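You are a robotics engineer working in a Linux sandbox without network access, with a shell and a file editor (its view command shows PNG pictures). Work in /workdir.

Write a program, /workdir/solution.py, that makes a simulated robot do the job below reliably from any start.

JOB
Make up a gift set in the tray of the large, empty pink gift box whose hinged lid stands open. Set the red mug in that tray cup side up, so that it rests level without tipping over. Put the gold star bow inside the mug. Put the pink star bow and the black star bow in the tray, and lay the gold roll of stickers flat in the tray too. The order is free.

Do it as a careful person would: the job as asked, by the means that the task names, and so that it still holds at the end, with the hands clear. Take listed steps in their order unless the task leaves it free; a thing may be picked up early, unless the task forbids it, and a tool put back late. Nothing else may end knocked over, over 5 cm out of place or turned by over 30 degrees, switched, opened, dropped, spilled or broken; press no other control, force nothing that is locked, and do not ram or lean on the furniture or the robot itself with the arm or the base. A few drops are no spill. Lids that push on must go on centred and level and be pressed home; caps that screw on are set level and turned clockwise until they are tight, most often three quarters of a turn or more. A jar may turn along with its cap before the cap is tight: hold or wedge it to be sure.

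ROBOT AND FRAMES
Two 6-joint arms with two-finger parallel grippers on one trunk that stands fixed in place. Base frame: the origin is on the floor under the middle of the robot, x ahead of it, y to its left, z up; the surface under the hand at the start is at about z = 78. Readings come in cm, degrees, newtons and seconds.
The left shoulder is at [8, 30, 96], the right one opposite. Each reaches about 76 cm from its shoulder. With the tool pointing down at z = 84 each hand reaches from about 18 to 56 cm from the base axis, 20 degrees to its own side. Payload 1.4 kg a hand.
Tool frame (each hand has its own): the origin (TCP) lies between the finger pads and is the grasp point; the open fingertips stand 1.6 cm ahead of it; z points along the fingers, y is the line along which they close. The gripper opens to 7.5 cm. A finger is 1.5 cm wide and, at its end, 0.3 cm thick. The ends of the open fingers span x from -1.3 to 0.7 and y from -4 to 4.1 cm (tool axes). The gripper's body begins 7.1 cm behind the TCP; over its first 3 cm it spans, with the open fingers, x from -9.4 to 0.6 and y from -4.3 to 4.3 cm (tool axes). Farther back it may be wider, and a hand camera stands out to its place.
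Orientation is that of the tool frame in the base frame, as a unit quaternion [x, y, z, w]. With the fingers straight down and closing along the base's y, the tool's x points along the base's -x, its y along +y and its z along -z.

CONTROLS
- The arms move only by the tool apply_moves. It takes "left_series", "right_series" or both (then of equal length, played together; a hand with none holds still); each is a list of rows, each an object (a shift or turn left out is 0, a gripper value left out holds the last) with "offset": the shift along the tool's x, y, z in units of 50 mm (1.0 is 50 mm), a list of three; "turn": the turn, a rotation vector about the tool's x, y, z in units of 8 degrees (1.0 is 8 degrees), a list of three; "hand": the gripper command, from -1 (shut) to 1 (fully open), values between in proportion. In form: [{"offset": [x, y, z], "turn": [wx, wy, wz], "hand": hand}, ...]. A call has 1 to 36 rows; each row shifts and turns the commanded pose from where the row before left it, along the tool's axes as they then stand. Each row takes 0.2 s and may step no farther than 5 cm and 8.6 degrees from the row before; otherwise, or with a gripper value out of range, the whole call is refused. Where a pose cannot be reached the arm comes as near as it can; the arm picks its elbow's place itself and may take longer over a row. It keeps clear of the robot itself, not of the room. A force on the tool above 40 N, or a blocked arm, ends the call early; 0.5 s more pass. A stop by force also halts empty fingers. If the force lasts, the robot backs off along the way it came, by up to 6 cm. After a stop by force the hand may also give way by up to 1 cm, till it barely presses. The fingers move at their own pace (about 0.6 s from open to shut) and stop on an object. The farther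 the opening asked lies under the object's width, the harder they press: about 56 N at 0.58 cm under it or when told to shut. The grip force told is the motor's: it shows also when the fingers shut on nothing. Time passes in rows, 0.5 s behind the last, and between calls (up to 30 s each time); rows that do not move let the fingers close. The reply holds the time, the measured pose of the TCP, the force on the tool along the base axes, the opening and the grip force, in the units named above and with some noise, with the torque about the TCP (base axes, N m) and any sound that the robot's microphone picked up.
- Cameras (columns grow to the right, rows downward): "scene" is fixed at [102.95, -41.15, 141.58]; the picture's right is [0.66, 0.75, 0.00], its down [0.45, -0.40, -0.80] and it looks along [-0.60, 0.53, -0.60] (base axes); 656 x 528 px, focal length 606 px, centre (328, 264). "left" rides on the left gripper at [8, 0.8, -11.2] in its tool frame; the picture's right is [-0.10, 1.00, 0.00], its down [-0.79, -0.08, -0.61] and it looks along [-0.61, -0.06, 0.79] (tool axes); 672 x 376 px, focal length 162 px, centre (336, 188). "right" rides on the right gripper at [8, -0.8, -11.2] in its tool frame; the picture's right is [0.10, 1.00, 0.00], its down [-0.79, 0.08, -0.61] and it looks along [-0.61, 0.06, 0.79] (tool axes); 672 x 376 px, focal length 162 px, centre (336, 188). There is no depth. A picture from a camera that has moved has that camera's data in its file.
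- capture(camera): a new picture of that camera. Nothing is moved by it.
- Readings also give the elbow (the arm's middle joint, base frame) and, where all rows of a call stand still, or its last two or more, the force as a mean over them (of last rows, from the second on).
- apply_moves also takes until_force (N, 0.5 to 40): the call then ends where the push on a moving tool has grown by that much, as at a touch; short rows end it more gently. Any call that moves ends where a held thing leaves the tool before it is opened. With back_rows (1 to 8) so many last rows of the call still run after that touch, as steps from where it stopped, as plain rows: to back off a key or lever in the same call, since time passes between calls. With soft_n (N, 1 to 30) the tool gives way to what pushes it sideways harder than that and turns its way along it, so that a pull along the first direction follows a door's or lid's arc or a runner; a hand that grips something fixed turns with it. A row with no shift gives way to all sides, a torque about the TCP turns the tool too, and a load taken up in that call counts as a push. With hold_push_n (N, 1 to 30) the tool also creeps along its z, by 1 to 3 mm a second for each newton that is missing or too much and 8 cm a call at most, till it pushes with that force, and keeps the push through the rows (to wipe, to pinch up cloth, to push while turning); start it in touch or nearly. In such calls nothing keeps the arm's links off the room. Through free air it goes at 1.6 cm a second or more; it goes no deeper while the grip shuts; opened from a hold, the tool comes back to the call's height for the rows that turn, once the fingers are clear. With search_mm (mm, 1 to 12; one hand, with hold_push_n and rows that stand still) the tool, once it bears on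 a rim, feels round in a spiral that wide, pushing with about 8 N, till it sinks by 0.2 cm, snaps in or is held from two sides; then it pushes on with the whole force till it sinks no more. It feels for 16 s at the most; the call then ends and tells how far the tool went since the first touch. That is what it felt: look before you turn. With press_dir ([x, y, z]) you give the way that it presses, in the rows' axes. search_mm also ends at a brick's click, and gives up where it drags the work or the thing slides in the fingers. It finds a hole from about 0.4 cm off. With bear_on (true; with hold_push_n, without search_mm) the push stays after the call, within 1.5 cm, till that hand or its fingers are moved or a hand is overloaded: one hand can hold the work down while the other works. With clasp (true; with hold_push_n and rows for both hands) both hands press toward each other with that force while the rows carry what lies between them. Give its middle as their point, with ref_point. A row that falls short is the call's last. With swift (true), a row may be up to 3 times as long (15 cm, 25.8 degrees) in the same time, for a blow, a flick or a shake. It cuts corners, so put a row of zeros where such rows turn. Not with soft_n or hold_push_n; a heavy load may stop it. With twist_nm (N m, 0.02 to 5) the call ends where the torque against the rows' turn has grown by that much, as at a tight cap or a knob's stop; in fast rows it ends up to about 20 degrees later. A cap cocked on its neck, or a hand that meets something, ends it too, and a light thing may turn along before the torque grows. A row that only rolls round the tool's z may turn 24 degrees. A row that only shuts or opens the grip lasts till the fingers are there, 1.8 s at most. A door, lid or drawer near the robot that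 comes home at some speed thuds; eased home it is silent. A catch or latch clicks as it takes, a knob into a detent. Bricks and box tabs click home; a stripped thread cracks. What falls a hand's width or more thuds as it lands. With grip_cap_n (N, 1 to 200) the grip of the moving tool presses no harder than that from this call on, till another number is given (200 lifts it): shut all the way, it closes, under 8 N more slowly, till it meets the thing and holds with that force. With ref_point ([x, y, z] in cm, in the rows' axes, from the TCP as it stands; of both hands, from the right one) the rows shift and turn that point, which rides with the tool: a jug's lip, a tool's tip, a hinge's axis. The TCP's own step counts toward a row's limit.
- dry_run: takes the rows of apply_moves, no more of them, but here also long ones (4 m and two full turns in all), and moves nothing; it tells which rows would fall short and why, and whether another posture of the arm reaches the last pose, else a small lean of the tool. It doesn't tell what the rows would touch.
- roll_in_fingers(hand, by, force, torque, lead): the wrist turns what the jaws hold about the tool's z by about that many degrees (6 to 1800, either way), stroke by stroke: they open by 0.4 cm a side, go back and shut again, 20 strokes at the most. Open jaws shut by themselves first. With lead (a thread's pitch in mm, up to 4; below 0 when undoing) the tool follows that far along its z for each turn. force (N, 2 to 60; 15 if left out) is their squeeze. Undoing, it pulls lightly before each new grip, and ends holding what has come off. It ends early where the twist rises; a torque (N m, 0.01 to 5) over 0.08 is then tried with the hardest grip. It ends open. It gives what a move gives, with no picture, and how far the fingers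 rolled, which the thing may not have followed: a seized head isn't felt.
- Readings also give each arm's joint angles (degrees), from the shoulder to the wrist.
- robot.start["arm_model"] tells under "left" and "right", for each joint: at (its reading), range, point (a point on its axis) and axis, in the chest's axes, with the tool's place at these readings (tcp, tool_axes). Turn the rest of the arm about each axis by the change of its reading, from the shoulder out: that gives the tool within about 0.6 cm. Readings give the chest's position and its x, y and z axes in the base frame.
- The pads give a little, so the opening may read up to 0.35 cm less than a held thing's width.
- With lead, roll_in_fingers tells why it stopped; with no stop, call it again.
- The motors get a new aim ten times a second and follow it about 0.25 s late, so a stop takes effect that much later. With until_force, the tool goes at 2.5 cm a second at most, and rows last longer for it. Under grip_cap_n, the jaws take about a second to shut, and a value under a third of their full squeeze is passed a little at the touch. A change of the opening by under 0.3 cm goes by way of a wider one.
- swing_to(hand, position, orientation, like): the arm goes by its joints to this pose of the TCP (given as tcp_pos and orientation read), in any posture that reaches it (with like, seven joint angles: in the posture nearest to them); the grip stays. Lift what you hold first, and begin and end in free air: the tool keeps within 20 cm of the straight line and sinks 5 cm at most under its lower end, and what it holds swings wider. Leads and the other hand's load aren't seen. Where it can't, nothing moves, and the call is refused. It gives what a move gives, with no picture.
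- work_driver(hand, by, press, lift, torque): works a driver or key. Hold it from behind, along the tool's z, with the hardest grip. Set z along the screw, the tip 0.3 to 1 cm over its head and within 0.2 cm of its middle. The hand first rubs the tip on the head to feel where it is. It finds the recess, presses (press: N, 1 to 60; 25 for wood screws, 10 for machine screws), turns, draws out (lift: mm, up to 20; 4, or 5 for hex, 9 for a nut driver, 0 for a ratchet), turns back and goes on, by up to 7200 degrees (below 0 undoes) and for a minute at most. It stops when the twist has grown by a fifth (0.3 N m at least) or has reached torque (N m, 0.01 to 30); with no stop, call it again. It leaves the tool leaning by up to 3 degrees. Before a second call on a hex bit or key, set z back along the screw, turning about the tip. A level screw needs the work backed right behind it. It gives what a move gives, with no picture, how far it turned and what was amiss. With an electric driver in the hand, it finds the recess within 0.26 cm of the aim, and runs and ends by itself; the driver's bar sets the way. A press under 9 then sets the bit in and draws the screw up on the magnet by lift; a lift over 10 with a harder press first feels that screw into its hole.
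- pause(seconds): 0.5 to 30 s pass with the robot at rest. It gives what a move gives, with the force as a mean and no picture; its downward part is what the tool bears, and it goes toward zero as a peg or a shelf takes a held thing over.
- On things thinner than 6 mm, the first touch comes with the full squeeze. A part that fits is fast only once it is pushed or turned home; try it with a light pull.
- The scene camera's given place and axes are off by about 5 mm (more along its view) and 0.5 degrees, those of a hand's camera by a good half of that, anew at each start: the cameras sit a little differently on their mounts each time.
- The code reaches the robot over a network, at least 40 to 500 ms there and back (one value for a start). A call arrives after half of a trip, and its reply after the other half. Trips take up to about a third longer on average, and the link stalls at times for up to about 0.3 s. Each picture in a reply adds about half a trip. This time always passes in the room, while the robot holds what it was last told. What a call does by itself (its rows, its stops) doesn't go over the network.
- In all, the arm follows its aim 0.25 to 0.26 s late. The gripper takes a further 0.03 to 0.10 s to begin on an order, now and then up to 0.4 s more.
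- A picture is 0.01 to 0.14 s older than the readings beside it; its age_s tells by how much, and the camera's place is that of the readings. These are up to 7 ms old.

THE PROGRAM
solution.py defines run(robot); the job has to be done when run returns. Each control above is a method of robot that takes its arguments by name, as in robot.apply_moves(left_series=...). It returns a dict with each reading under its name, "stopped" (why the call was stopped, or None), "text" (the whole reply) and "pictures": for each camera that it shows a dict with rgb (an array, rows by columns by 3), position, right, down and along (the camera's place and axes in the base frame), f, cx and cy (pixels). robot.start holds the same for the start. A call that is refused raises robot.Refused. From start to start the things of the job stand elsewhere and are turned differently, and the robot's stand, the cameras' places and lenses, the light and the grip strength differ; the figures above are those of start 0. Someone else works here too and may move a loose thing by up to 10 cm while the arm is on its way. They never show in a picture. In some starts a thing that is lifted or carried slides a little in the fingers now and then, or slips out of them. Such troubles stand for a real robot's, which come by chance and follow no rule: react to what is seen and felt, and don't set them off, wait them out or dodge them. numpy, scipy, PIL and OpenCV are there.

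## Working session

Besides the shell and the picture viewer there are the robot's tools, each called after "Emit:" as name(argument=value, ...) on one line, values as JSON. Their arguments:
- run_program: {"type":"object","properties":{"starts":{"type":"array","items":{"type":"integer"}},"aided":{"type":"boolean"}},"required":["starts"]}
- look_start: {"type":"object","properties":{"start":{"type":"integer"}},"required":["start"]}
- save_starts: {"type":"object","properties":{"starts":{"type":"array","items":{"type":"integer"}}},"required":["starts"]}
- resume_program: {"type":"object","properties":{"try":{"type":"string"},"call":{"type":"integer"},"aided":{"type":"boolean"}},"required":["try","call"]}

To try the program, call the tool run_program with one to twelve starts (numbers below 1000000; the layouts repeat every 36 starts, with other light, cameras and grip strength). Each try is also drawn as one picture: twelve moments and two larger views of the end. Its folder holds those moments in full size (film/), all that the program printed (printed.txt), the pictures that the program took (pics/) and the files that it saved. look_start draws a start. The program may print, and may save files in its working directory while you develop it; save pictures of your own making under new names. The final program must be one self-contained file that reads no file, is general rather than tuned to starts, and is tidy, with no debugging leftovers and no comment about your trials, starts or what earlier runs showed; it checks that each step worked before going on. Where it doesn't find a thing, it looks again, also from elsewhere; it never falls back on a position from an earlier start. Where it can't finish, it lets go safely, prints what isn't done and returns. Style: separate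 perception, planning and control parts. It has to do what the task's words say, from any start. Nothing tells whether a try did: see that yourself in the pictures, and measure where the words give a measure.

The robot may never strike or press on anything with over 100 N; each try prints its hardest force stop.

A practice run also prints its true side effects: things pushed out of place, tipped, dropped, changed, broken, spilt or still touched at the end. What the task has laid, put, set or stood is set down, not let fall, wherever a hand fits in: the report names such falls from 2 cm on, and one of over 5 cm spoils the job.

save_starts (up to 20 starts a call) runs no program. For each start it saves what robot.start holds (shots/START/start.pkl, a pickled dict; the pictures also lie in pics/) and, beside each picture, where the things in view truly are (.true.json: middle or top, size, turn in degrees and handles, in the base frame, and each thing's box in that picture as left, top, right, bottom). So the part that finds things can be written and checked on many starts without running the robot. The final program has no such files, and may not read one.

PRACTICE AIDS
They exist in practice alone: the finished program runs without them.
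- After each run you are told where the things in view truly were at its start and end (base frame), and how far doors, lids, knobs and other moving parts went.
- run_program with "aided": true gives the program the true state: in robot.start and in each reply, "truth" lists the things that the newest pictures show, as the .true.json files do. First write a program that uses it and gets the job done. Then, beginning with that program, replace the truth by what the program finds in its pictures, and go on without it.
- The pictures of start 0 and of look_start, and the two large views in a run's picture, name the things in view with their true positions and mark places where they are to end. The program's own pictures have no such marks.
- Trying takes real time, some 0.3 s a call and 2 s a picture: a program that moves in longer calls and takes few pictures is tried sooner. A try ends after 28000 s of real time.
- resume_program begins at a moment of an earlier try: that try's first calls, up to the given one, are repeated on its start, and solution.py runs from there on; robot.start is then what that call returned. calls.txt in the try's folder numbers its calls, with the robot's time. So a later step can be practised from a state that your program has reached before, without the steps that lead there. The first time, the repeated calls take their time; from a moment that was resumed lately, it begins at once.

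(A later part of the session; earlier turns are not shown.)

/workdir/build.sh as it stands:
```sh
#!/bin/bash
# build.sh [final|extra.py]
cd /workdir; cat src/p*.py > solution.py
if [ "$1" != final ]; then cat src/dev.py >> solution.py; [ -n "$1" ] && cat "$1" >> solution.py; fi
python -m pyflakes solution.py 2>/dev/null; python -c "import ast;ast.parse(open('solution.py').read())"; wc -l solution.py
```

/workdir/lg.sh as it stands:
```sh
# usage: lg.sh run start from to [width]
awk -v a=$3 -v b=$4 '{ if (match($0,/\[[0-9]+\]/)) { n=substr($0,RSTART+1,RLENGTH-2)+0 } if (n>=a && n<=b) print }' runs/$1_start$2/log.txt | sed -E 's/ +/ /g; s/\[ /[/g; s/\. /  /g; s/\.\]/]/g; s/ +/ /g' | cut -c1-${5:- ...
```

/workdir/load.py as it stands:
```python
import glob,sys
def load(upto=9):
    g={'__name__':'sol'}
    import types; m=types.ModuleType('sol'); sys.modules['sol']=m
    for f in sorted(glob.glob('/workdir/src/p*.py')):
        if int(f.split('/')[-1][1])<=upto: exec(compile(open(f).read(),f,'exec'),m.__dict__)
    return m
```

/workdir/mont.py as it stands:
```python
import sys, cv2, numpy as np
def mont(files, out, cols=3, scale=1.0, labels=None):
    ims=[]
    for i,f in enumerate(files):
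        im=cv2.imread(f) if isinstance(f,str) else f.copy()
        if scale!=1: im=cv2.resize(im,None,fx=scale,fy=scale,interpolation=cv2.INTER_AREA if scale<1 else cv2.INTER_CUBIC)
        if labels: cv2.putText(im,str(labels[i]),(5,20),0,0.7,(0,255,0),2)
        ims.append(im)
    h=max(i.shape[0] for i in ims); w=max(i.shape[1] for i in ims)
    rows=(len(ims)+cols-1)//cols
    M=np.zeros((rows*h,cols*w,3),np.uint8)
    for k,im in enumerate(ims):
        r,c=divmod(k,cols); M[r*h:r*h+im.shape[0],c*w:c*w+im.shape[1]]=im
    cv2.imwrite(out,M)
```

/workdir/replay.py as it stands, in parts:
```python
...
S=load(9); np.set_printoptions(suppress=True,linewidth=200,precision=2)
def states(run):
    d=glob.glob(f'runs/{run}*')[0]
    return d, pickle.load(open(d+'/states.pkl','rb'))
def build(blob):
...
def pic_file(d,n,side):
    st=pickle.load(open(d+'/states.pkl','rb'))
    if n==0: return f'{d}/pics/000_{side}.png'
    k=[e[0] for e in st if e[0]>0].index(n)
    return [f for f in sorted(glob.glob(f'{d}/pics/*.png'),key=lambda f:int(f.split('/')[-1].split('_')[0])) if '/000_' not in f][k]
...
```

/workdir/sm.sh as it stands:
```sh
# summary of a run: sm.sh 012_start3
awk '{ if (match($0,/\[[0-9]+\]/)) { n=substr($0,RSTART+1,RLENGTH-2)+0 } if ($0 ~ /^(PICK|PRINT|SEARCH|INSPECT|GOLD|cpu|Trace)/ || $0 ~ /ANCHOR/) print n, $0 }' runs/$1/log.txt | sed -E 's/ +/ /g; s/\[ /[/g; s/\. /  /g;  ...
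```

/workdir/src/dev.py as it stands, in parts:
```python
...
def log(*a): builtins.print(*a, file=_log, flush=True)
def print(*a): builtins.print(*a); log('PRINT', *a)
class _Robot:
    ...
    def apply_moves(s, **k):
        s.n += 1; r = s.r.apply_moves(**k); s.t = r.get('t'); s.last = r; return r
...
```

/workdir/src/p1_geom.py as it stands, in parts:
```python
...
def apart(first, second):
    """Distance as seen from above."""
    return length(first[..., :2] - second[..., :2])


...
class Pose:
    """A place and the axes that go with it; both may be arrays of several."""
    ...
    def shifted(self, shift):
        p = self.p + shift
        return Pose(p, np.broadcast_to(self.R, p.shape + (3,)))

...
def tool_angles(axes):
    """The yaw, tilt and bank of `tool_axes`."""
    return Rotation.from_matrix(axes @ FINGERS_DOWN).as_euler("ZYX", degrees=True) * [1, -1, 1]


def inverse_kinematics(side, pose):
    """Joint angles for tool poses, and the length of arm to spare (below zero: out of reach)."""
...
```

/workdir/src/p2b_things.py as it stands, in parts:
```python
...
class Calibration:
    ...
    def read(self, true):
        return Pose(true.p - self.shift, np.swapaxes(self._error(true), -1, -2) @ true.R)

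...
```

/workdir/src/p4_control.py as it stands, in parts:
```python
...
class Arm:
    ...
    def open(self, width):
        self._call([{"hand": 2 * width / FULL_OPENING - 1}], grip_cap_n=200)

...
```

Emit:
run_program(starts=[2,4,8,9,14,15], aided=true)

```text
start 2: the program ran to its end; ended at 256 s after 200 calls; force stops 0; side effects: none; picture: runs/013_start2/film.png
truly, at the start (base frame, cm): mug middle [66.1, 28.6, 82.7], turned 127.0 degrees; pink large magnetic gift box tray top [72.0, -9.0, 78.2], turned -92.0 degrees; star bow middle [45.2, 24.7, 78.9], turned 160.0 degrees; star bow middle [49.3, 12.4, 78.9], turned -139.0 degrees; star bow middle [28.4, 20.2, 78.9], turned 148.0 degrees; seal sticker roll middle [52.7, -21.2, 79.5], turned -61.0 degrees; cord offcut middle [41.9, -27.0, 78.2]; black rag middle [42.4, -3.0, 78.2]; ribbon spool middle [63.0, 59.0, 79.4], turned -164.0 degrees; large magnetic gift box middle [72.0, -9.0, 81.5], turned -92.0 degrees; gold magnetic gift box ribbon tab middle [80.8, 25.0, 79.3], turned to 0.0 degrees (shut -150.0, open 150.0)
truly, at the end (base frame, cm): mug middle [67.4, 2.2, 83.0], turned 17.0 degrees; pink large magnetic gift box tray top [72.0, -9.0, 78.2], turned -92.0 degrees; star bow middle [69.9, -19.7, 79.2], turned 145.0 degrees; star bow middle [65.3, -15.2, 79.2], turned 62.0 degrees; seal sticker roll middle [68.0, -7.6, 79.8], turned -49.0 degrees; cord offcut middle [41.9, -27.0, 78.2]; ribbon spool middle [63.0, 59.0, 79.4], turned -164.0 degrees; sliding gift box middle [61.0, 75.0, 80.2], turned -180.0 degrees
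truly, parts that move: gold magnetic gift box ribbon tab turns from -150 (shut) to 150 (open) degrees: 0 at the start, 0 to 0 on the way, 0 at the end; gold magnetic gift box lid turns from 0 (shut) to 125 (open) degrees: -0 at the start, -0 to -0 on the way, -0 at the end; pink sliding gift box ribbon tab turns from -150 (shut) to 150 (open) degrees: -0 at the start, -0 to -0 on the way, -0 at the end; pink sliding gift box drawer slides from 0 (shut) to 100 (open) mm: -0 at the start, -0 to -0 on the way, -0 at the end; pink large magnetic gift box lid turns from 0 (shut) to 125 (open) degrees: 125 at the start, 125 to 125 on the way, 125 at the end; pink large magnetic gift box ribbon tab turns from -150 (shut) to 150 (open) degrees: -124.6 at the start, -125 to -124.6 on the way, -125 at the end
The gift set is made up.

start 4: the program ran to its end; ended at 365 s after 254 calls; force stops 0; side effects: bow on the floor; picture: runs/013_start4/film.png
truly, at the start (base frame, cm): mug middle [67.0, -20.1, 82.7], turned 64.0 degrees; pink large magnetic gift box tray top [51.6, -57.3, 78.2], turned -137.0 degrees; star bow middle [64.1, 3.0, 78.9], turned -150.0 degrees; star bow middle [58.0, -26.6, 78.9], turned -50.0 degrees; star bow middle [37.7, -14.2, 78.9], turned -1.0 degrees; seal sticker roll middle [26.7, -44.5, 79.5], turned 52.0 degrees; black rag middle [34.9, -32.1, 78.2]; cord offcut middle [17.6, -48.7, 78.2]; large magnetic gift box middle [51.6, -57.3, 81.5], turned -137.0 degrees
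truly, at the end (base frame, cm): mug middle [67.0, -20.1, 82.7], turned 64.0 degrees; pink large magnetic gift box tray top [51.6, -57.3, 78.2], turned -137.0 degrees; star bow middle [58.0, -26.6, 78.9], turned -50.0 degrees; star bow middle [37.7, -14.2, 78.9], turned -1.0 degrees; seal sticker roll middle [26.7, -44.5, 79.5], turned 52.0 degrees; cord offcut middle [17.6, -48.7, 78.2]; large magnetic gift box middle [51.6, -57.3, 81.5], turned -137.0 degrees; black rag middle [34.9, -32.1, 78.2]; pink large magnetic gift box lid middle [65.8, -72.5, 96.8], turned to 125.0 degrees (shut 0.0, open 125.0); pink large magnetic gift box ribbon tab middle [68.2, -75.0, 106.4], turned to -124.6 degrees (shut -150.0, open 150.0)
truly, parts that move: pink large magnetic gift box lid turns from 0 (shut) to 125 (open) degrees: 125 at the start, 125 to 125 on the way, 125 at the end; pink large magnetic gift box ribbon tab turns from -150 (shut) to 150 (open) degrees: -124.6 at the start, -124.6 to -124.6 on the way, -124.6 at the end; pink sliding gift box ribbon tab turns from -150 (shut) to 150 (open) degrees: -0 at the start, -0 to -0 on the way, -0 at the end; pink magnetic gift box ribbon tab turns from -150 (shut) to 150 (open) degrees: 0 at the start, 0 to 0 on the way, 0 at the end
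Setback: the gold star bow needs another grasp
Setback: the gold star bow is not where it was
Setback: the gold star bow needs another grasp
Setback: the fingers met something over the gold star bow
Setback: the fingers met something over the gold roll of stickers
Setback: the fingers met something over the gold roll of stickers
Setback: the fingers met something over the gold roll of stickers
Setback: the fingers met something over the gold star bow
Setback: the gold star bow is not where it was
Setback: the gold star bow needs another grasp
Setback: the gold star bow needs another grasp
Setback: the gold star bow needs another grasp
Setback: the gold star bow needs another grasp
Setback: the gold star bow needs another grasp
Setback: the gold star bow needs another grasp
Setback: the gold star bow needs another grasp
Setback: the gold star bow needs another grasp
Setback: the gold star bow is not where it was
Setback: the gold star bow needs another grasp
Setback: the gold star bow needs another grasp
Setback: the gold star bow needs another grasp
Setback: the gold star bow needs another grasp
Setback: the gold star bow needs another grasp
Setback: the gold star bow needs another grasp
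Setback: the gold star bow needs another grasp
Setback: the gold star bow needs another grasp
Setback: the gold star bow needs another grasp
Setback: the gold star bow is not where it was
Setback: the gold star bow needs another grasp
Setback: the gold star bow needs another grasp
Setback: the gold star bow needs another grasp
Setback: the gold star bow needs another grasp
Setback: the gold star bow needs another grasp
Setback: the gold star bow needs another grasp
Setback: the gold star bow needs another grasp
Not done: gold star bow, gold roll of stickers, pink star bow, black star bow, red mug

start 8: the program ran to its end; ended at 304 s after 194 calls; force stops 0; side effects: none; picture: runs/013_start8/film.png
truly, at the start (base frame, cm): mug middle [52.1, 15.5, 82.7], turned -65.0 degrees; pink large magnetic gift box tray top [62.0, -14.0, 78.2], turned -92.0 degrees; star bow middle [29.6, 29.4, 78.9], turned -9.0 degrees; star bow middle [30.2, 12.8, 78.9], turned -113.0 degrees; star bow middle [18.8, 14.3, 78.9], turned -105.0 degrees; seal sticker roll middle [29.9, -23.7, 79.5], turned -167.0 degrees; cord offcut middle [31.9, -32.0, 78.2]; black rag middle [32.4, -8.0, 78.2]; ribbon spool middle [53.0, 54.0, 79.4], turned -164.0 degrees; large magnetic gift box middle [62.0, -14.0, 81.5], turned -92.0 degrees; gold magnetic gift box ribbon tab middle [70.8, 20.0, 79.3], turned to 0.0 degrees (shut -150.0, open 150.0); pink sliding gift box ribbon tab middle [73.4, 44.0, 80.3], turned to -0.0 degrees (shut -150.0, open 150.0); gold magnetic gift box lid middle [75.8, 20.0, 82.9], turned to -0.0 degrees (shut 0.0, open 125.0); magnetic gift box middle [77.0, 20.0, 80.5], turned -90.0 degrees; sliding gift box middle [51.0, 70.0, 80.2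], turned -180.0 degrees; pink sliding gift box drawer middle [80.8, 44.0, 79.8], slid to -0.0 (shut 0.0, open 10.0)
truly, at the end (base frame, cm): mug middle [56.8, -4.3, 83.0], turned -57.0 degrees; pink large magnetic gift box tray top [62.0, -14.0, 78.2], turned -92.0 degrees; star bow middle [55.9, -2.4, 79.9], turned -2.0 degrees; star bow middle [57.9, -15.5, 79.2], turned -156.0 degrees; star bow middle [56.5, -24.3, 79.2], turned 150.0 degrees; seal sticker roll middle [67.8, -21.3, 79.8], turned 148.0 degrees; ribbon spool middle [53.0, 54.0, 79.4], turned -164.0 degrees; sliding gift box middle [51.0, 70.0, 80.2], turned -180.0 degrees; cord offcut middle [31.9, -32.0, 78.2]
truly, parts that move: gold magnetic gift box ribbon tab turns from -150 (shut) to 150 (open) degrees: 0 at the start, 0 to 0 on the way, 0 at the end; pink sliding gift box ribbon tab turns from -150 (shut) to 150 (open) degrees: -0 at the start, -0 to -0 on the way, -0 at the end; gold magnetic gift box lid turns from 0 (shut) to 125 (open) degrees: -0 at the start, -0 to -0 on the way, -0 at the end; pink sliding gift box drawer slides from 0 (shut) to 100 (open) mm: -0 at the start, -0 to -0 on the way, -0 at the end; pink magnetic gift box ribbon tab turns from -150 (shut) to 150 (open) degrees: 0 at the start, 0 to 0 on the way, 0 at the end; pink magnetic gift box lid turns from 0 (shut) to 125 (open) degrees: -0 at the start, -0 to -0 on the way, -0 at the end; pink large magnetic gift box lid turns from 0 (shut) to 125 (open) degrees: 125 at the start, 125 to 125 on the way, 125 at the end; pink large magnetic gift box ribbon tab turns from -150 (shut) to 150 (open) degrees: -124.6 at the start, -124.6 to -124.6 on the way, -124.6 at the end
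The gift set is made up.

start 9: the program ran to its end; ended at 320 s after 210 calls; force stops 0; side effects: none; picture: runs/013_start9/film.png
truly, at the start (base frame, cm): mug middle [68.2, 11.4, 82.7], turned -12.0 degrees; pink large magnetic gift box tray top [77.0, -24.0, 78.2], turned -92.0 degrees; star bow middle [48.2, 26.7, 78.9], turned -3.0 degrees; star bow middle [47.2, 1.4, 78.9], turned 101.0 degrees; star bow middle [35.8, 20.6, 78.9], turned 178.0 degrees; seal sticker roll middle [49.4, -32.3, 79.5], turned -128.0 degrees; cord offcut middle [46.9, -42.0, 78.2]; black rag middle [47.4, -18.0, 78.2]; ribbon spool middle [68.0, 44.0, 79.4], turned -164.0 degrees; large magnetic gift box middle [77.0, -24.0, 81.5], turned -92.0 degrees; sliding gift box middle [66.0, 60.0, 80.2], turned -180.0 degrees
truly, at the end (base frame, cm): mug middle [74.1, -14.1, 83.0], turned -23.0 degrees; pink large magnetic gift box tray top [77.0, -24.0, 78.2], turned -92.0 degrees; star bow middle [73.4, -31.7, 79.2], turned 21.0 degrees; star bow middle [69.5, -34.5, 80.2], turned 152.0 degrees; seal sticker roll middle [72.8, -22.6, 79.8], turned -138.0 degrees; cord offcut middle [46.9, -42.0, 78.2]; sliding gift box middle [66.0, 60.0, 80.2], turned -180.0 degrees; ribbon spool middle [68.0, 44.0, 79.4], turned -164.0 degrees; black rag middle [47.4, -18.0, 78.2]
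truly, parts that move: gold magnetic gift box ribbon tab turns from -150 (shut) to 150 (open) degrees: 0 at the start, 0 to 0 on the way, 0 at the end; pink sliding gift box ribbon tab turns from -150 (shut) to 150 (open) degrees: -0 at the start, -0 to -0 on the way, -0 at the end; pink magnetic gift box ribbon tab turns from -150 (shut) to 150 (open) degrees: 0 at the start, 0 to 0 on the way, 0 at the end; gold magnetic gift box lid turns from 0 (shut) to 125 (open) degrees: -0 at the start, -0 to -0 on the way, -0 at the end; pink sliding gift box drawer slides from 0 (shut) to 100 (open) mm: -0 at the start, -0 to -0 on the way, -0 at the end; pink large magnetic gift box lid turns from 0 (shut) to 125 (open) degrees: 125 at the start, 125 to 125 on the way, 125 at the end; pink large magnetic gift box ribbon tab turns from -150 (shut) to 150 (open) degrees: -124.6 at the start, -124.6 to -124.6 on the way, -124.6 at the end
The gift set is made up.

start 14: the program ran to its end; ended at 341 s after 206 calls; force stops 0; side effects: none; picture: runs/013_start14/film.png
truly, at the start (base frame, cm): mug middle [72.9, 5.5, 82.7], turned 170.0 degrees; pink large magnetic gift box tray top [72.0, -19.0, 78.2], turned -92.0 degrees; star bow middle [49.3, 24.2, 78.9], turned 54.0 degrees; star bow middle [43.1, 13.6, 78.9], turned 102.0 degrees; star bow middle [33.8, 22.5, 78.9], turned -106.0 degrees; seal sticker roll middle [53.4, -40.2, 79.5], turned 17.0 degrees; cord offcut middle [41.9, -37.0, 78.2]; black rag middle [42.4, -13.0, 78.2]; ribbon spool middle [63.0, 49.0, 79.4], turned -164.0 degrees; large magnetic gift box middle [72.0, -19.0, 81.5], turned -92.0 degrees; sliding gift box middle [61.0, 65.0, 80.2], turned -180.0 degrees
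truly, at the end (base frame, cm): mug middle [73.2, -23.1, 83.0], turned 47.0 degrees; pink large magnetic gift box tray top [72.0, -19.0, 78.2], turned -92.0 degrees; star bow middle [64.2, -29.7, 79.2], turned 53.0 degrees; seal sticker roll middle [68.3, -9.2, 79.8], turned 49.0 degrees; cord offcut middle [41.9, -37.0, 78.2]; sliding gift box middle [61.0, 65.0, 80.2], turned -180.0 degrees; ribbon spool middle [63.0, 49.0, 79.4], turned -164.0 degrees
truly, parts that move: gold magnetic gift box lid turns from 0 (shut) to 125 (open) degrees: -0 at the start, -0 to -0 on the way, -0 at the end; gold magnetic gift box ribbon tab turns from -150 (shut) to 150 (open) degrees: 0 at the start, 0 to 0 on the way, 0 at the end; pink sliding gift box ribbon tab turns from -150 (shut) to 150 (open) degrees: -0 at the start, -0 to -0 on the way, -0 at the end; pink sliding gift box drawer slides from 0 (shut) to 100 (open) mm: -0 at the start, -0 to -0 on the way, -0 at the end; pink large magnetic gift box lid turns from 0 (shut) to 125 (open) degrees: 125 at the start, 125 to 125 on the way, 125 at the end; pink large magnetic gift box ribbon tab turns from -150 (shut) to 150 (open) degrees: -124.6 at the start, -124.6 to -124.6 on the way, -124.6 at the end
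Setback: the gold star bow is not where it was
The gift set is made up.

start 15: the program ran to its end; ended at 214 s after 155 calls; force stops 0; side effects: none; picture: runs/013_start15/film.png
truly, at the start (base frame, cm): mug middle [73.2, -15.2, 82.7], turned 154.0 degrees; pink large magnetic gift box tray top [77.0, -44.0, 78.2], turned -92.0 degrees; star bow middle [51.9, 4.3, 78.9], turned -41.0 degrees; star bow middle [55.9, -16.9, 78.9], turned 94.0 degrees; star bow middle [36.9, -23.7, 78.9], turned 21.0 degrees; seal sticker roll middle [47.6, -52.0, 79.5], turned -65.0 degrees; black rag middle [47.4, -38.0, 78.2]; sliding gift box middle [66.0, 40.0, 80.2], turned -180.0 degrees; ribbon spool middle [68.0, 24.0, 79.4], turned -164.0 degrees; cord offcut middle [46.9, -62.0, 78.2]; smoothing block middle [66.0, 57.0, 79.1], turned -100.0 degrees; pink magnetic gift box ribbon tab middle [78.3, 38.0, 79.6], turned to 0.0 degrees (shut -150.0, open 150.0); large magnetic gift box middle [77.0, -44.0, 81.5], turned -92.0 degrees
truly, at the end (base frame, cm): mug middle [71.4, -53.9, 83.0], turned 124.0 degrees; pink large magnetic gift box tray top [77.0, -44.0, 78.2], turned -92.0 degrees; star bow middle [72.1, -55.2, 79.9], turned -88.0 degrees; star bow middle [71.3, -37.5, 79.2], turned 73.0 degrees; star bow middle [74.8, -32.0, 79.2], turned 29.0 degrees; seal sticker roll middle [72.9, -45.6, 79.8], turned -89.0 degrees; cord offcut middle [46.9, -62.0, 78.2]; black rag middle [47.4, -38.0, 78.2]; smoothing block middle [66.0, 57.0, 79.1], turned -100.0 degrees; sliding gift box middle [66.0, 40.0, 80.2], turned -180.0 degrees
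truly, parts that move: pink magnetic gift box ribbon tab turns from -150 (shut) to 150 (open) degrees: 0 at the start, 0 to 0 on the way, 0 at the end; gold magnetic gift box ribbon tab turns from -150 (shut) to 150 (open) degrees: 0 at the start, 0 to 0 on the way, 0 at the end; pink sliding gift box ribbon tab turns from -150 (shut) to 150 (open) degrees: -0 at the start, -0 to -0 on the way, -0 at the end; gold magnetic gift box lid turns from 0 (shut) to 125 (open) degrees: -0 at the start, -0 to -0 on the way, -0 at the end; pink large magnetic gift box lid turns from 0 (shut) to 125 (open) degrees: 125 at the start, 125 to 125 on the way, 125 at the end; pink sliding gift box drawer slides from 0 (shut) to 100 (open) mm: -0 at the start, -0 to -0 on the way, -0 at the end; pink large magnetic gift box ribbon tab turns from -150 (shut) to 150 (open) degrees: -124.6 at the start, -124.6 to -124.6 on the way, -124.6 at the end
The gift set is made up.
```

```bash
cd /workdir; ./sm.sh 013_start4 | head -24; ./lg.sh 013 4 0 22 215 | sed -E 's/ seal\[[^]]*\]//'
```

```text
4 PICK gold star bow right [30 45 0] rim 0 -> red mug [65.48 -21.25 87.5 ] cost 0.8
7 PRINT Setback: the gold star bow needs another grasp
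8 PICK gold star bow right [32 50 0] rim 0 -> red mug [65.48 -21.25 87.5 ] cost 2.6
13 PRINT Setback: the gold star bow is not where it was
15 SEARCH ['gold star bow'] set()
26 PICK gold star bow right [30 45 0] rim 0 -> red mug [65.48 -21.25 87.5 ] cost 0.7
29 PRINT Setback: the gold star bow needs another grasp
31 PICK gold star bow right [32 50 -0] rim 0 -> red mug [65.48 -21.25 87.5 ] cost 2.6
50 PRINT Setback: the fingers met something over the gold star bow
53 PICK gold star bow left [-22 40 0] rim 0 -> table [39 21 78] cost 3.2
82 PICK gold roll of stickers right [-14 10 0] rim 0 -> tray [52.81 -47.91 78.3 ] cost 0.6
93 PRINT Setback: the fingers met something over the gold roll of stickers
95 PICK gold roll of stickers right [-54 10 0] rim 0 -> tray [40.24 -57.55 78.3 ] cost 0.9
104 PRINT Setback: the fingers met something over the gold roll of stickers
106 PICK gold roll of stickers right [-95 20 0] rim 0 -> tray [52.81 -47.91 78.3 ] cost 0.7
120 PRINT Setback: the fingers met something over the gold roll of stickers
122 PICK gold star bow right [20 20 0] rim 0 -> red mug [65.48 -21.25 87.5 ] cost 1.6
131 PRINT Setback: the fingers met something over the gold star bow
133 PICK gold star bow right [-40 10 0] rim 0 -> red mug [65.48 -21.25 87.5 ] cost 1.8
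139 PRINT Setback: the gold star bow is not where it was
141 PICK gold star bow right [-40 10 0] rim 0 -> red mug [65.48 -21.25 87.5 ] cost 1.8
144 PRINT Setback: the gold star bow needs another grasp
145 PICK gold star bow right [-40 10 0] rim 0 -> red mug [65.48 -21.25 87.5 ] cost 1.8
148 PRINT Setback: the gold star bow needs another grasp
LOOK [0] scene None | red mu[65.5 -21.3] gold r[26.3 -43.8] gold s[63.7 3.2] pink s[57.6 -26.3] black [37.7 -14 ] h3
 truth mug[65.8 -21.2 82.7] star[63.7 3.7 78.9] star[57.6 -25.9 78.9] star[37.3 -13.5 78.9]
LOOK [0] left False twist [0 0 0] shift [0 0 0] | red mu[65.5 -21.3] gold r[26.3 -43.8] gold s[63.7 3.2] pink s[57.6 -26.3] black [37.7 -14 ] h3
 truth mug[65.8 -21.2 82.7] star[63.7 3.7 78.9] star[57.6 -25.9 78.9] star[37.3 -13.5 78.9]
LOOK [0] right True twist [3.9 0.7 3.2] shift [-0.26 0.67 0.04] | red mu[65.5 -21.3] gold r[26.3 -43.8] gold s[63.7 3.2] pink s[57.2 -25.9] black [37.4 -13.9] h4
 truth mug[65.8 -21.2 82.7] star[63.7 3.7 78.9] star[57.6 -25.9 78.9] star[37.3 -13.5 78.9]
 [1] t6.2 r rows 9 at [31.69 -55.47 96.69] [-44 19 -0] lag [0.24 -0.01 -0.31] [1 -1 -0] F [4 -2 2] w 7.5 g 0.1 
 [2] t8.9 l rows 9 at [40.4 5.98 96.59] [-35 34 0] lag [-0 0.07 -0.41] [0 -1 0] F [2 0 -1] w 7.52 g 0.0 
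LOOK [3] left True twist [3 1.1 2.6] shift [-0.45 1.42 -0.51] | red mu[65.5 -21.3] gold r[26.3 -43.8] gold s[63.7 3.2] pink s[57.2 -25.9] black [37.4 -13.4] h4
 truth mug[65.8 -21.2 82.7] star[63.7 3.7 78.9] star[57.6 -25.9 78.9] star[37.3 -13.5 78.9]
 [4] t14.0 l rows 14 at [31.45 55.32 97.25] [45 20 0] lag [-0 -0.14 0.25] [-0 0 0] F [-1 -2 -2] w 7.52 g 0.1 
PICK gold star bow right [30 45 0] rim 0 -> red mug [65.48 -21.25 87.5 ] cost 0.8
 [5] t14.9 r rows 1 at [31.67 -55.46 96.66] [-44 19 -0] lag [0.22 0 -0.34] [1 -1 -0] F [3 -2 1] w 7.5 g 0.1 
 [6] t19.9 r rows 20 at [60.33 0.95 92.14] [30 46 -0] lag [0.14 -0.19 0.64] [-0 1 0] F [0 0 -0] w 7.5 g 0.1 
LOOK [7] right False twist [3.9 0.7 3.2] shift [-0.26 0.67 0.04] | red mu[65.5 -21.3] gold r[26.3 -43.8] gold s[65.1 6.5] pink s[57.2 -25.9] black [37.4 -13.4] h9
 truth mug[65.8 -21.2 82.7] star[63.7 3.7 78.9] star[57.6 -25.9 78.9] star[37.3 -13.5 78.9]
PRINT Setback: the gold star bow needs another grasp
RECOVER [] set()
LOOK [8] scene None | red mu[65.5 -21.3] gold r[26.3 -43.8] gold s[65.1 6.5] pink s[57.2 -25.9] black [37.4 -13.4] h3
 truth mug[65.8 -21.2 82.7] star[63.7 3.7 78.9] star[57.6 -25.9 78.9] star[37.3 -13.5 78.9]
PICK gold star bow right [32 50 0] rim 0 -> red mug [65.48 -21.25 87.5 ] cost 2.6
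 [9] t23.6 r rows 1 at [60.31 0.98 92.11] [30 46 -0] lag [0.12 -0.16 0.61] [-0 1 0] F [-5 -3 0] w 7.5 g 0.0 
 [10] t24.9 r rows 1 at [61.58 4.1 91.83] [32 50 -0] lag [-0 -0.27 0.33] [-0 -0 0] F [1 -1 0] w 7.5 g 0.0 
LOOK [11] right False twist [3.9 0.7 3.2] shift [-0.26 0.67 0.04] | red mu[65.5 -21.3] gold r[26.3 -43.8] gold s[65.2 6.6] pink s[57.2 -25.9] black [37.4 -13.4] h5
 truth mug[65.8 -21.2 82.7] star[63.7 3.7 78.9] star[57.6 -25.9 78.9] star[37.3 -13.5 78.9]
 [12] t27.3 r rows 4 at [64.73 6.07 83.07] [31 50 -0] lag [0.04 -0.19 0.38] [-0 0 0] F [-14 -10 2] w 7.5 g 0.1 
LOOK [13] right False twist [3.9 0.7 3.2] shift [-0.26 0.67 0.04] | red mu[65.5 -21.3] gold r[26.3 -43.8] pink s[57.2 -25.9] black [37.4 -13.4] h5
 truth mug[65.8 -21.2 82.7] star[63.7 3.7 78.9]<tool [5.1 -1.5 1 ]> star[57.6 -25.9 78.9] star[37.3 -13.5 78.9]
PRINT Setback: the gold star bow is not where it was
RECOVER ['gold star bow'] set()
 [14] t29.5 r rows 4 at [65.2 6.2 93.03] [31 53 -0] lag [0.16 -0.03 1.53] [-0 2 0] F [-7 -5 0] w 7.5 g 0.1 
LOOK [15] scene None | red mu[65.5 -21.3] gold r[26.3 -43.8] pink s[57.2 -25.9] black [37.4 -13.4] h2
 truth mug[65.8 -21.2 82.7] star[63.7 3.7 78.9] star[57.6 -25.9 78.9] star[37.3 -13.5 78.9]
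SEARCH ['gold star bow'] set()
 [16] t36.4 r rows 22 at [31.72 -56 98.35] [-43 20 -3] lag [0.27 -0.54 1.35] [2 -0 -3] F [4 -4 3] w 7.5 g 0.0 
LOOK [17] scene None | red mu[65.5 -21.3] gold r[26.3 -43.8] pink s[57.2 -25.9] black [37.4 -13.4] h2
 truth mug[65.8 -21.2 82.7] star[63.7 3.7 78.9] star[57.6 -25.9 78.9] star[37.3 -13.5 78.9]
 [18] t39.9 l rows 6 at [12.31 65.55 97.13] [80 20 -0] lag [0.06 0.1 0.13] [-0 0 -0] F [2 3 2] w 7.52 g 0.1 
 [19] t42.2 r rows 7 at [12.12 -65.98 99.33] [-78 21 -4] lag [-0.13 -0.52 2.33] [2 1 -4] F [1 -1 0] w 7.5 g 0.1 
LOOK [20] scene None | red mu[65.5 -21.3] gold r[26.3 -43.8] pink s[57.2 -25.9] black [37.4 -13.4] h2
 truth mug[65.8 -21.2 82.7] star[63.7 3.7 78.9] star[57.6 -25.9 78.9] star[37.3 -13.5 78.9]
 [21] t45.9 r rows 7 at [31.1 -56.02 98.51] [-44 20 -3] lag [-0.35 -0.56 1.51] [1 -0 -3] F [-3 2 0] w 7.5 g 0.0 
 [22] t50.0 l rows 16 at [34.84 22.34 97.06] [-15 0 1] lag [-0.14 0.1 0.06] [0 0 1] F [-5 2 -2] w 7.52 g 0.0 
```

View /workdir/runs/013_start4/pics/000_scene.png

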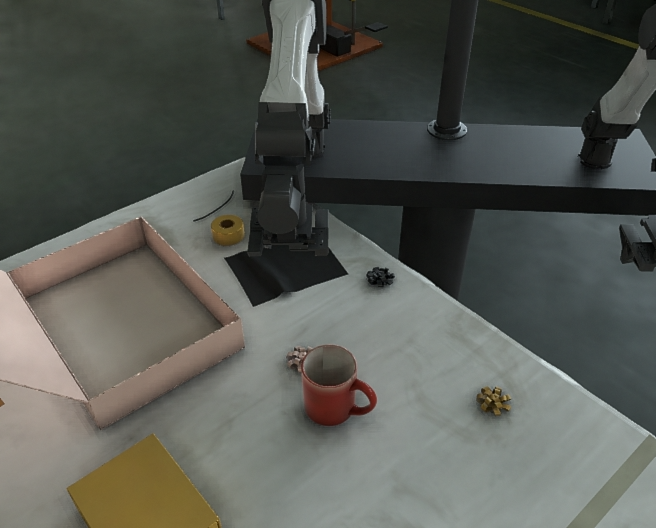

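```bash
cd /workdir && sed -n 10,18p runs/013_start4/calls.txt | cut -c1-400; ./build.sh final > /dev/null; python crop.py 013_start4,7,g,63.7,3.7 013_start4,11,g,63.7,3.7 013_start4,13,g,63.7,3.7; python - <<'E'
from replay import *
from mont import mont
d,_=states('013_start4')
mont([pic_file(d,n,'right') for n in (7,13)],'v/b.png',2,1.0)
E
./lg.sh 013 4 133 148 215 | sed -E 's/ seal\[[^]]*\]//' | grep -v "^ \["
```

```text
10 24.9 s apply_moves
11 25.1 s capture
12 27.3 s apply_moves
13 27.6 s capture
14 29.5 s apply_moves
15 29.8 s capture
16 36.4 s apply_moves
17 36.6 s capture
18 39.9 s apply_moves
013_start4,7,g,63.7,3.7 eye [49.19 -6.4  94.54] (array([-0.04]), array([1.])) 0.7339443202923845
013_start4,11,g,63.7,3.7 eye [50.62 -3.76 93.24] (array([-0.13]), array([1.])) 0.7799785752539281
013_start4,13,g,63.7,3.7 eye [53.92 -1.6  84.7 ] (array([-0.25]), array([1.])) 0.013486682264893135
LOOK [133] scene None | red mu[65.5 -21.3] pink s[57.2 -25.9] black [37.4 -13.4] gold s[23.7 -44.6] h2
 truth mug[65.8 -21.2 82.7] star[57.6 -25.9 78.9] star[37.3 -13.5 78.9]
PICK gold star bow right [-40 10 0] rim 0 -> red mug [65.48 -21.25 87.5 ] cost 1.8
LOOK [136] right True twist [3.9 0.8 2.7] shift [-0.14 2.63 -0.49] | red mu[65.5 -21.3] pink s[57.2 -25.9] black [37.4 -13.4] gold s[27.4 -44 ] h2
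 truth mug[65.8 -21.2 82.7] star[57.6 -25.9 78.9] star[37.3 -13.5 78.9]
LOOK [139] right False twist [3.9 0.8 2.7] shift [-0.14 2.63 -0.49] | red mu[65.5 -21.3] pink s[57.2 -25.9] black [37.4 -13.4] h2
 truth mug[65.8 -21.2 82.7] star[57.6 -25.9 78.9] star[37.3 -13.5 78.9]<tool [1.3 0.9 4.7]>
PRINT Setback: the gold star bow is not where it was
RECOVER ['gold star bow', 'gold roll of stickers'] set()
LOOK [141] scene None | red mu[65.5 -21.3] pink s[57.2 -25.9] black [37.4 -13.4] gold s[23.7 -44.6] h2
 truth mug[65.8 -21.2 82.7] star[57.6 -25.9 78.9] star[37.3 -13.5 78.9]
PICK gold star bow right [-40 10 0] rim 0 -> red mug [65.48 -21.25 87.5 ] cost 1.8
LOOK [144] right True twist [3.9 0.6 2.7] shift [-0.08 2.75 -0.42] | red mu[65.5 -21.3] pink s[57.2 -25.9] black [37.4 -13.4] gold s[23.7 -44.6] gold r[26.5 -43.7] h2
 truth mug[65.8 -21.2 82.7] star[57.6 -25.9 78.9] star[37.3 -13.5 78.9]
PRINT Setback: the gold star bow needs another grasp
RECOVER [] set()
LOOK [145] scene None | red mu[65.5 -21.3] pink s[57.2 -25.9] black [37.4 -13.4] gold s[23.7 -44.6] h2
 truth mug[65.8 -21.2 82.7] star[57.6 -25.9 78.9] star[37.3 -13.5 78.9]
PICK gold star bow right [-40 10 0] rim 0 -> red mug [65.48 -21.25 87.5 ] cost 1.8
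LOOK [148] right True twist [3.8 0.6 2.7] shift [-0.11 2.78 -0.4 ] | red mu[65.5 -21.3] pink s[57.2 -25.9] black [37.4 -13.4] gold s[23.7 -44.6] gold r[26.5 -43.6] h2
 truth mug[65.8 -21.2 82.7] star[57.6 -25.9 78.9] star[37.3 -13.5 78.9]
PRINT Setback: the gold star bow needs another grasp
RECOVER [] set()
```

View /workdir/v/b.png

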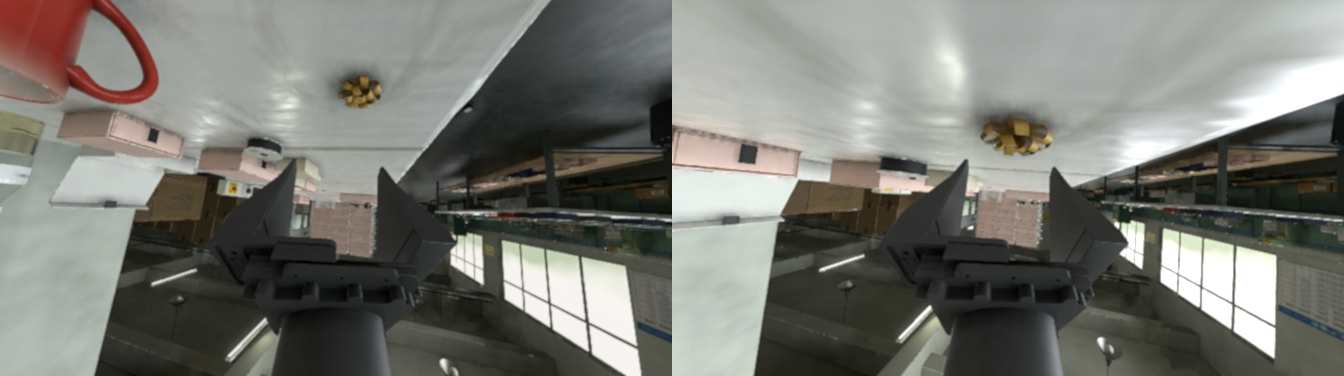

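```bash
cd /workdir && cat > x1.py <<'E'

def run(robot):
    s = robot.start
    side = 'right'
    def rd(r): return Pose(np.array(r['right_tcp_pos']), Rotation.from_quat(r['right_orientation']).as_matrix())
    p = rd(s); builtins.print(p.p, tool_angles(p.R), s['right_joint angles'], inverse_kinematics(side, p))
    goal = p.shifted(UP * 8.43); builtins.print('goal', inverse_kinematics(side, goal))
    rows = [{"offset": (UP * 8.8 / 4 @ p.R / 5).tolist()}] * 4
    builtins.print(robot.dry_run(right_series=rows)['text'][:600])
    r = robot.apply_moves(right_series=rows)
    builtins.print(list(r.keys())); builtins.print(r['text'][:900])
    p = rd(r); builtins.print(p.p, tool_angles(p.R), inverse_kinematics(side, p))
E
./build.sh x1.py
```

```text
2065 solution.py
```

Emit:
resume_program(try="013_start4", call=12, aided=true)

```text
start 4: the program ran to its end; ended at 29 s after 2 calls; force stops 0; side effects: none; picture: runs/014_start4/film.png
truly, at the start (base frame, cm): mug middle [67.0, -20.1, 82.7], turned 64.0 degrees; pink large magnetic gift box tray top [51.6, -57.3, 78.2], turned -137.0 degrees; star bow middle [64.1, 3.0, 78.9], turned -150.0 degrees; star bow middle [58.0, -26.6, 78.9], turned -50.0 degrees; star bow middle [37.7, -14.2, 78.9], turned -1.0 degrees; seal sticker roll middle [26.7, -44.5, 79.5], turned 52.0 degrees; black rag middle [34.9, -32.1, 78.2]; cord offcut middle [17.6, -48.7, 78.2]; large magnetic gift box middle [51.6, -57.3, 81.5], turned -137.0 degrees
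truly, at the end (base frame, cm): mug middle [67.0, -20.1, 82.7], turned 64.0 degrees; pink large magnetic gift box tray top [51.6, -57.3, 78.2], turned -137.0 degrees; star bow middle [64.1, 3.0, 78.9], turned -150.0 degrees; star bow middle [58.0, -26.6, 78.9], turned -50.0 degrees; star bow middle [37.7, -14.2, 78.9], turned -1.0 degrees; seal sticker roll middle [26.7, -44.5, 79.5], turned 52.0 degrees; ribbon spool middle [93.3, -2.8, 79.4], turned 151.0 degrees; sliding gift box middle [103.2, 9.9, 80.2], turned 135.0 degrees; black rag middle [34.9, -32.1, 78.2]
truly, parts that move: pink large magnetic gift box lid turns from 0 (shut) to 125 (open) degrees: 125 at the start, 125 to 125 on the way, 125 at the end
[64.98  5.33 83.09] [26.03 54.14  3.51] [30.8, 70.7, 0.0, 42.3, 12.7, 90.4, 2.8] (array([30.84, 70.81, 42.03, 12.95, -0.39, -2.81]), np.float64(1.560619678297428))
goal (array([30.84, 72.12, 20.14, 33.53, -0.39, -2.81]), np.float64(0.07971897770057268))
every row is in reach
['stopped', 'text', 't', 'left_tcp_pos', 'left_orientation', 'left_ft_force', 'left_moment', 'left_grip_width', 'left_grasp_force', 'left_joint angles', 'left_elbow', 'right_tcp_pos', 'right_orientation', 'right_ft_force', 'right_moment', 'right_grip_width', 'right_grasp_force', 'right_joint angles', 'right_elbow', "right joints allow a turn about the tool's z of", 'chest position', 'chest axes', 'truth', 'pictures']
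t: 28.5
left_tcp_pos: [31.83, 54.01, 97.82]
left_orientation: [-0.35, 0.915, 0.072, 0.188]
left_ft_force: [-1.7, -1.8, -1.5]
left_moment: [0.05, -0.01, 0.03]
left_grip_width: 7.52
left_grasp_force: 0.0
left_joint angles: [-43.0, 5.7, 0.0, 99.5, 51.6, 89.6, -1.0]
left_elbow: [9.61, 33.41, 122.44]
right_tcp_pos: [64.58, 5.09, 89.8]
right_orientation: [-0.217, 0.872, 0.124, 0.42]
right_ft_force: [-22.8, -13.7, -4.7]
right_moment: [0.08, -0.09, -0.04]
right_grip_width: 7.5
right_grasp_force: 0.0
right_joint angles: [30.8, 72.8, 0.0, 21.3, 34.0, 90.3, 2.8]
right_elbow: [29.59, -16.19, 104.03]
right joints allow a turn about the tool's z of: [110.0, 0.0]
chest position: [-0.01, -0.0, 95.99]
chest axes: [[1.0, 0.0, 0.0], [0.0, 1.0, 0.0], [0.0, 0.0, 1.0]]
[64.58  5.09 89.8 ] [26.41 51.9   3.16] (array([30.82, 72.8 , 21.23, 34.  , -0.32, -2.72]), np.float64(0.10941373140023103))
```

```bash
cd /workdir && ls runs/013_start4 runs/014_start4 | head -30; cat > x1.py <<'E'

def run(robot):
    s = robot.start
    side = 'right'
    def rd(r): return Pose(np.array(r['right_tcp_pos']), Rotation.from_quat(r['right_orientation']).as_matrix())
    builtins.print([k for k in s.keys() if not k.startswith('left')]); builtins.print(s['text'][:200], s['text'][-700:])
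    p = rd(s); builtins.print(p.p, tool_angles(p.R), s['right_joint angles'], inverse_kinematics(side, p))
    r = robot.apply_moves(right_series=[{}] * 3)
    p = rd(r); builtins.print(p.p, tool_angles(p.R), inverse_kinematics(side, p), r['right_ft_force'])
E
./build.sh x1.py
```

```text
runs/013_start4:
calls.txt
film
film.png
log.txt
pics
printed.txt
solution.py
states.pkl

runs/014_start4:
calls.txt
film
film.png
printed.txt
solution.py
2062 solution.py
```

Emit:
resume_program(try="013_start4", call=14, aided=true)

```text
start 4: the program ran to its end; ended at 30 s after 1 calls; force stops 1, the hardest at 40 N; side effects: none; picture: runs/015_start4/film.png
truly, at the start (base frame, cm): mug middle [67.0, -20.1, 82.7], turned 64.0 degrees; pink large magnetic gift box tray top [51.6, -57.3, 78.2], turned -137.0 degrees; star bow middle [64.1, 3.0, 78.9], turned -150.0 degrees; star bow middle [58.0, -26.6, 78.9], turned -50.0 degrees; star bow middle [37.7, -14.2, 78.9], turned -1.0 degrees; seal sticker roll middle [26.7, -44.5, 79.5], turned 52.0 degrees; black rag middle [34.9, -32.1, 78.2]; cord offcut middle [17.6, -48.7, 78.2]; large magnetic gift box middle [51.6, -57.3, 81.5], turned -137.0 degrees
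truly, at the end (base frame, cm): mug middle [67.0, -20.1, 82.7], turned 64.0 degrees; pink large magnetic gift box tray top [51.6, -57.3, 78.2], turned -137.0 degrees; star bow middle [64.1, 3.0, 78.9], turned -150.0 degrees; star bow middle [58.0, -26.6, 78.9], turned -50.0 degrees; star bow middle [37.7, -14.2, 78.9], turned -1.0 degrees; seal sticker roll middle [26.7, -44.5, 79.5], turned 52.0 degrees; ribbon spool middle [93.3, -2.8, 79.4], turned 151.0 degrees; sliding gift box middle [103.2, 9.9, 80.2], turned 135.0 degrees; black rag middle [34.9, -32.1, 78.2]
['stopped', 'text', 't', 'right_tcp_pos', 'right_orientation', 'right_ft_force', 'right_moment', 'right_grip_width', 'right_grasp_force', 'right_joint angles', 'right_elbow', "right joints allow a turn about the tool's z of", 'chest position', 'chest axes', 'truth', 'pictures', 'arm_model']
t: 28.7
left_tcp_pos: [31.83, 54.01, 97.82]
left_orientation: [-0.35, 0.915, 0.072, 0.188]
left_ft_force: [-2.1, -1.7, -1.6]
left_moment: [0.04, 0.01, 0.01]
left_grip_width: 7.52
left_grasp_force: 0.1 tion: [-0.35, 0.915, 0.072, 0.188]
left_ft_force: [-2.1, -1.7, -1.6]
left_moment: [0.04, 0.01, 0.01]
left_grip_width: 7.52
left_grasp_force: 0.1
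left_joint angles: [-43.0, 5.7, 0.0, 99.5, 51.6, 89.6, -1.0]
left_elbow: [9.61, 33.41, 122.44]
right_tcp_pos: [65.54, 5.47, 92.67]
right_orientation: [-0.211, 0.855, 0.133, 0.454]
right_ft_force: [-7.9, -4.8, 0.6]
right_moment: [0.06, -0.06, 0.0]
right_grip_width: 7.5
right_grasp_force: 0.0
right_joint angles: [30.7, 71.1, 0.0, 21.0, 31.4, 90.4, 2.8]
right_elbow: [29.41, -16.31, 104.45]
right joints allow a turn about the tool's z of: [110.0, -120.0]
chest position: [-0.01, -0.0, 95.99]
chest axes: [[1.0, 0.0, 0.0], [0.0, 1.0, 0.0], [0.0, 0.0, 1.0]]
[65.54  5.47 92.67] [25.73 56.41  3.72] [30.7, 71.1, 0.0, 21.0, 31.4, 90.4, 2.8] (array([30.71, 71.43, 20.44, 31.64, -0.44, -2.75]), np.float64(0.08732339292350844))
[63.43  4.23 85.58] [26.65 46.72  2.52] (array([30.72, 72.54, 28.22, 32.47, -0.45, -2.79]), np.float64(0.40939290674382534)) [-7.6, -5.6, -4.3]
```

```bash
cd /workdir && ./build.sh final >/dev/null; cat > t_cal.py <<'E'
from replay import *
import re
for run in sys.argv[1:]:
    d,st=states(run); ok={int(m[0]) for m in re.findall(r'LOOK \[(\d+)\] (left|right) True',open(d+'/log.txt').read())}
    rows={'left':[],'right':[]}
    for n,side,b,a,T in st:
        if side=='scene' or n not in ok: continue
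        W,A,g=build(a); arm=A[side]; j=S.inverse_kinematics(side,arm.read)[0]
        rows[side].append(np.r_[n,j[0],S.apart(arm.read.p,S.SWING_AXIS[side]),arm.read.p[2],S.tool_angles(arm.read.R)[1],j[5],arm.calibration.shift,arm.calibration.twist,W.held==S.MUG])
    for side in rows:
        print(run,side,'n swing r z tilt roll | shift | twist')
        last=None
        for r in rows[side]:
            if last is None or np.abs(r[1:6]-last[1:6]).max()>8: print('   ',r[:6].round().astype(int),r[6:9].round(1),r[9:12].round(1),int(r[12])); last=r
E
python t_cal.py 013_start4 013_start2 013_start14
```

```text
013_start4 left n swing r z tilt roll | shift | twist
    [ 0  0 34 88  0  0] [0. 0. 0.] [0. 0. 0.] 0
    [  3 -35  42  97  34   0] [-0.4  1.4 -0.5] [3.  1.1 2.6] 0
    [ 23 -17  31  98   3   0] [-0.2  1.1 -0.2] [2.6 1.1 2.7] 0
    [ 56 -22  61  92  43  -2] [-0.3  0.9 -0.8] [3.1 0.8 2.7] 0
    [ 72 -17  34  93  33  -2] [-0.2  0.8 -0.9] [2.7 0.5 2.6] 0
013_start4 right n swing r z tilt roll | shift | twist
    [ 0  0 34 88  0  0] [-0.3  0.7  0. ] [3.9 0.7 3.2] 0
    [ 85 -34  25  93  11  17] [-0.1  1.6 -0.5] [4.9 1.  2.9] 0
    [ 90 -35  26  84  12  18] [-0.5  2.3 -0.2] [3.9 1.3 3.1] 0
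    [ 98 -38  26  93  14 -18] [-0.2  2.3 -0.3] [4.4 1.1 3.1] 0
    [103 -37  26  84  15 -20] [ 0.2  2.1 -0.4] [5.1 1.3 2.9] 0
    [109 -34  25  93  25 -61] [-0.4  2.  -0.6] [4.5 1.2 2.9] 0
    [125 -45  24  93  17  61] [-0.   2.2 -0.7] [4.6 1.3 3.4] 0
    [127 -48  24  85  18  64] [ 0.2  2.4 -0.6] [4.7 1.2 3.3] 0
    [136 -43  24  93  13   2] [-0.1  2.6 -0.5] [3.9 0.8 2.7] 0
013_start2 left n swing r z tilt roll | shift | twist
    [ 0  0 34 89  0  0] [ 0.6 -0.4 -0.1] [-1.1  1.3  0.4] 0
    [  4  -4  39  91  29 -21] [ 0.5 -0.4  0. ] [-1.1  1.7  0.7] 0
    [17 -2 59 93 39 -2] [ 0.2 -0.8  0.1] [-0.9  1.5  0.7] 0
    [150 -60  52  92  45 -14] [ 0.9 -1.3 -0.2] [-0.2  2.3  0.6] 1
013_start2 right n swing r z tilt roll | shift | twist
    [ 0  0 34 88  0  0] [ 1.3 -0.8 -0.2] [1.5 0.3 2.1] 0
    [35 11 46 92 41 -3] [ 0.8 -0.8 -0.4] [1.4 0.1 1.7] 0
    [ 48  23  62  92  46 -19] [ 0.8 -0.8 -0.5] [1.1 0.2 2.1] 0
    [50 20 62 90 44 -3] [ 0.7 -0.5 -0.7] [1.7 0.2 2.1] 0
    [66 43 57 91 35 15] [ 0.7 -0.9 -0.9] [ 2.1 -0.4  2.2] 0
    [ 84  13  60  93  42 -20] [ 0.7 -0.4 -0.4] [1.1 0.1 2. ] 0
    [108  66  53  92  27  -3] [ 0.8 -1.4 -0.9] [ 2.  -0.6  2.4] 0
    [122  17  57  93  32 -23] [ 0.7 -0.7 -0.4] [1.  0.2 2.1] 0
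    [166   2  30  92  61  21] [ 1.1 -0.9 -0.5] [1.5 0.3 1.6] 0
    [184  29  66  98  64 -11] [ 1.1 -0.5 -0.9] [1.7 0.1 2.1] 1
013_start14 left n swing r z tilt roll | shift | twist
    [ 0  0 34 89  0  0] [-0.3  0.  -0.2] [ 1.5  0.6 -2.5] 0
    [ 7 -6 43 92 41  2] [-0.2  0.6 -0.5] [ 2.   0.9 -2.8] 0
    [ 14 -21  46  92  46  21] [-0.7  0.7 -0.3] [ 2.   1.4 -2.8] 0
    [154 -37  37  92  67  -1] [-0.6  1.1 -0.6] [ 3.   1.1 -3.8] 1
013_start14 right n swing r z tilt roll | shift | twist
    [ 0  0 34 88  0  0] [0. 0. 0.] [0. 0. 0.] 0
    [ 3 10 42 97 34  0] [-0.3  0.1 -0.5] [2.4 0.2 1.1] 0
    [ 42 -12  48  92  43  -1] [-0.2  0.4 -0.7] [2.1 0.5 1. ] 0
    [55 19 62 92 47 -1] [-0.2 -0.  -0.9] [ 2.3 -0.   1.3] 0
    [69 50 53 92 26 -1] [ 0.  -0.4 -0.7] [ 2.7 -0.3  1. ] 0
    [83  2 54 93 28 -1] [-0.4  0.6 -0.3] [2.4 0.2 1.4] 0
    [126  15  58  93  38 -19] [-0.3  0.3 -0.6] [2.4 0.4 1.5] 0
    [170  46  41  93  58   3] [-0.3 -0.5 -0.8] [ 3.  -0.2  1.8] 0
    [187   6  64  99  58 -12] [-0.1  0.3 -1.2] [2.  0.8 1.7] 1
    [205  20  56 106  47  -2] [-0.3  0.1 -0.9] [ 2.3 -0.1  1.3] 0
```

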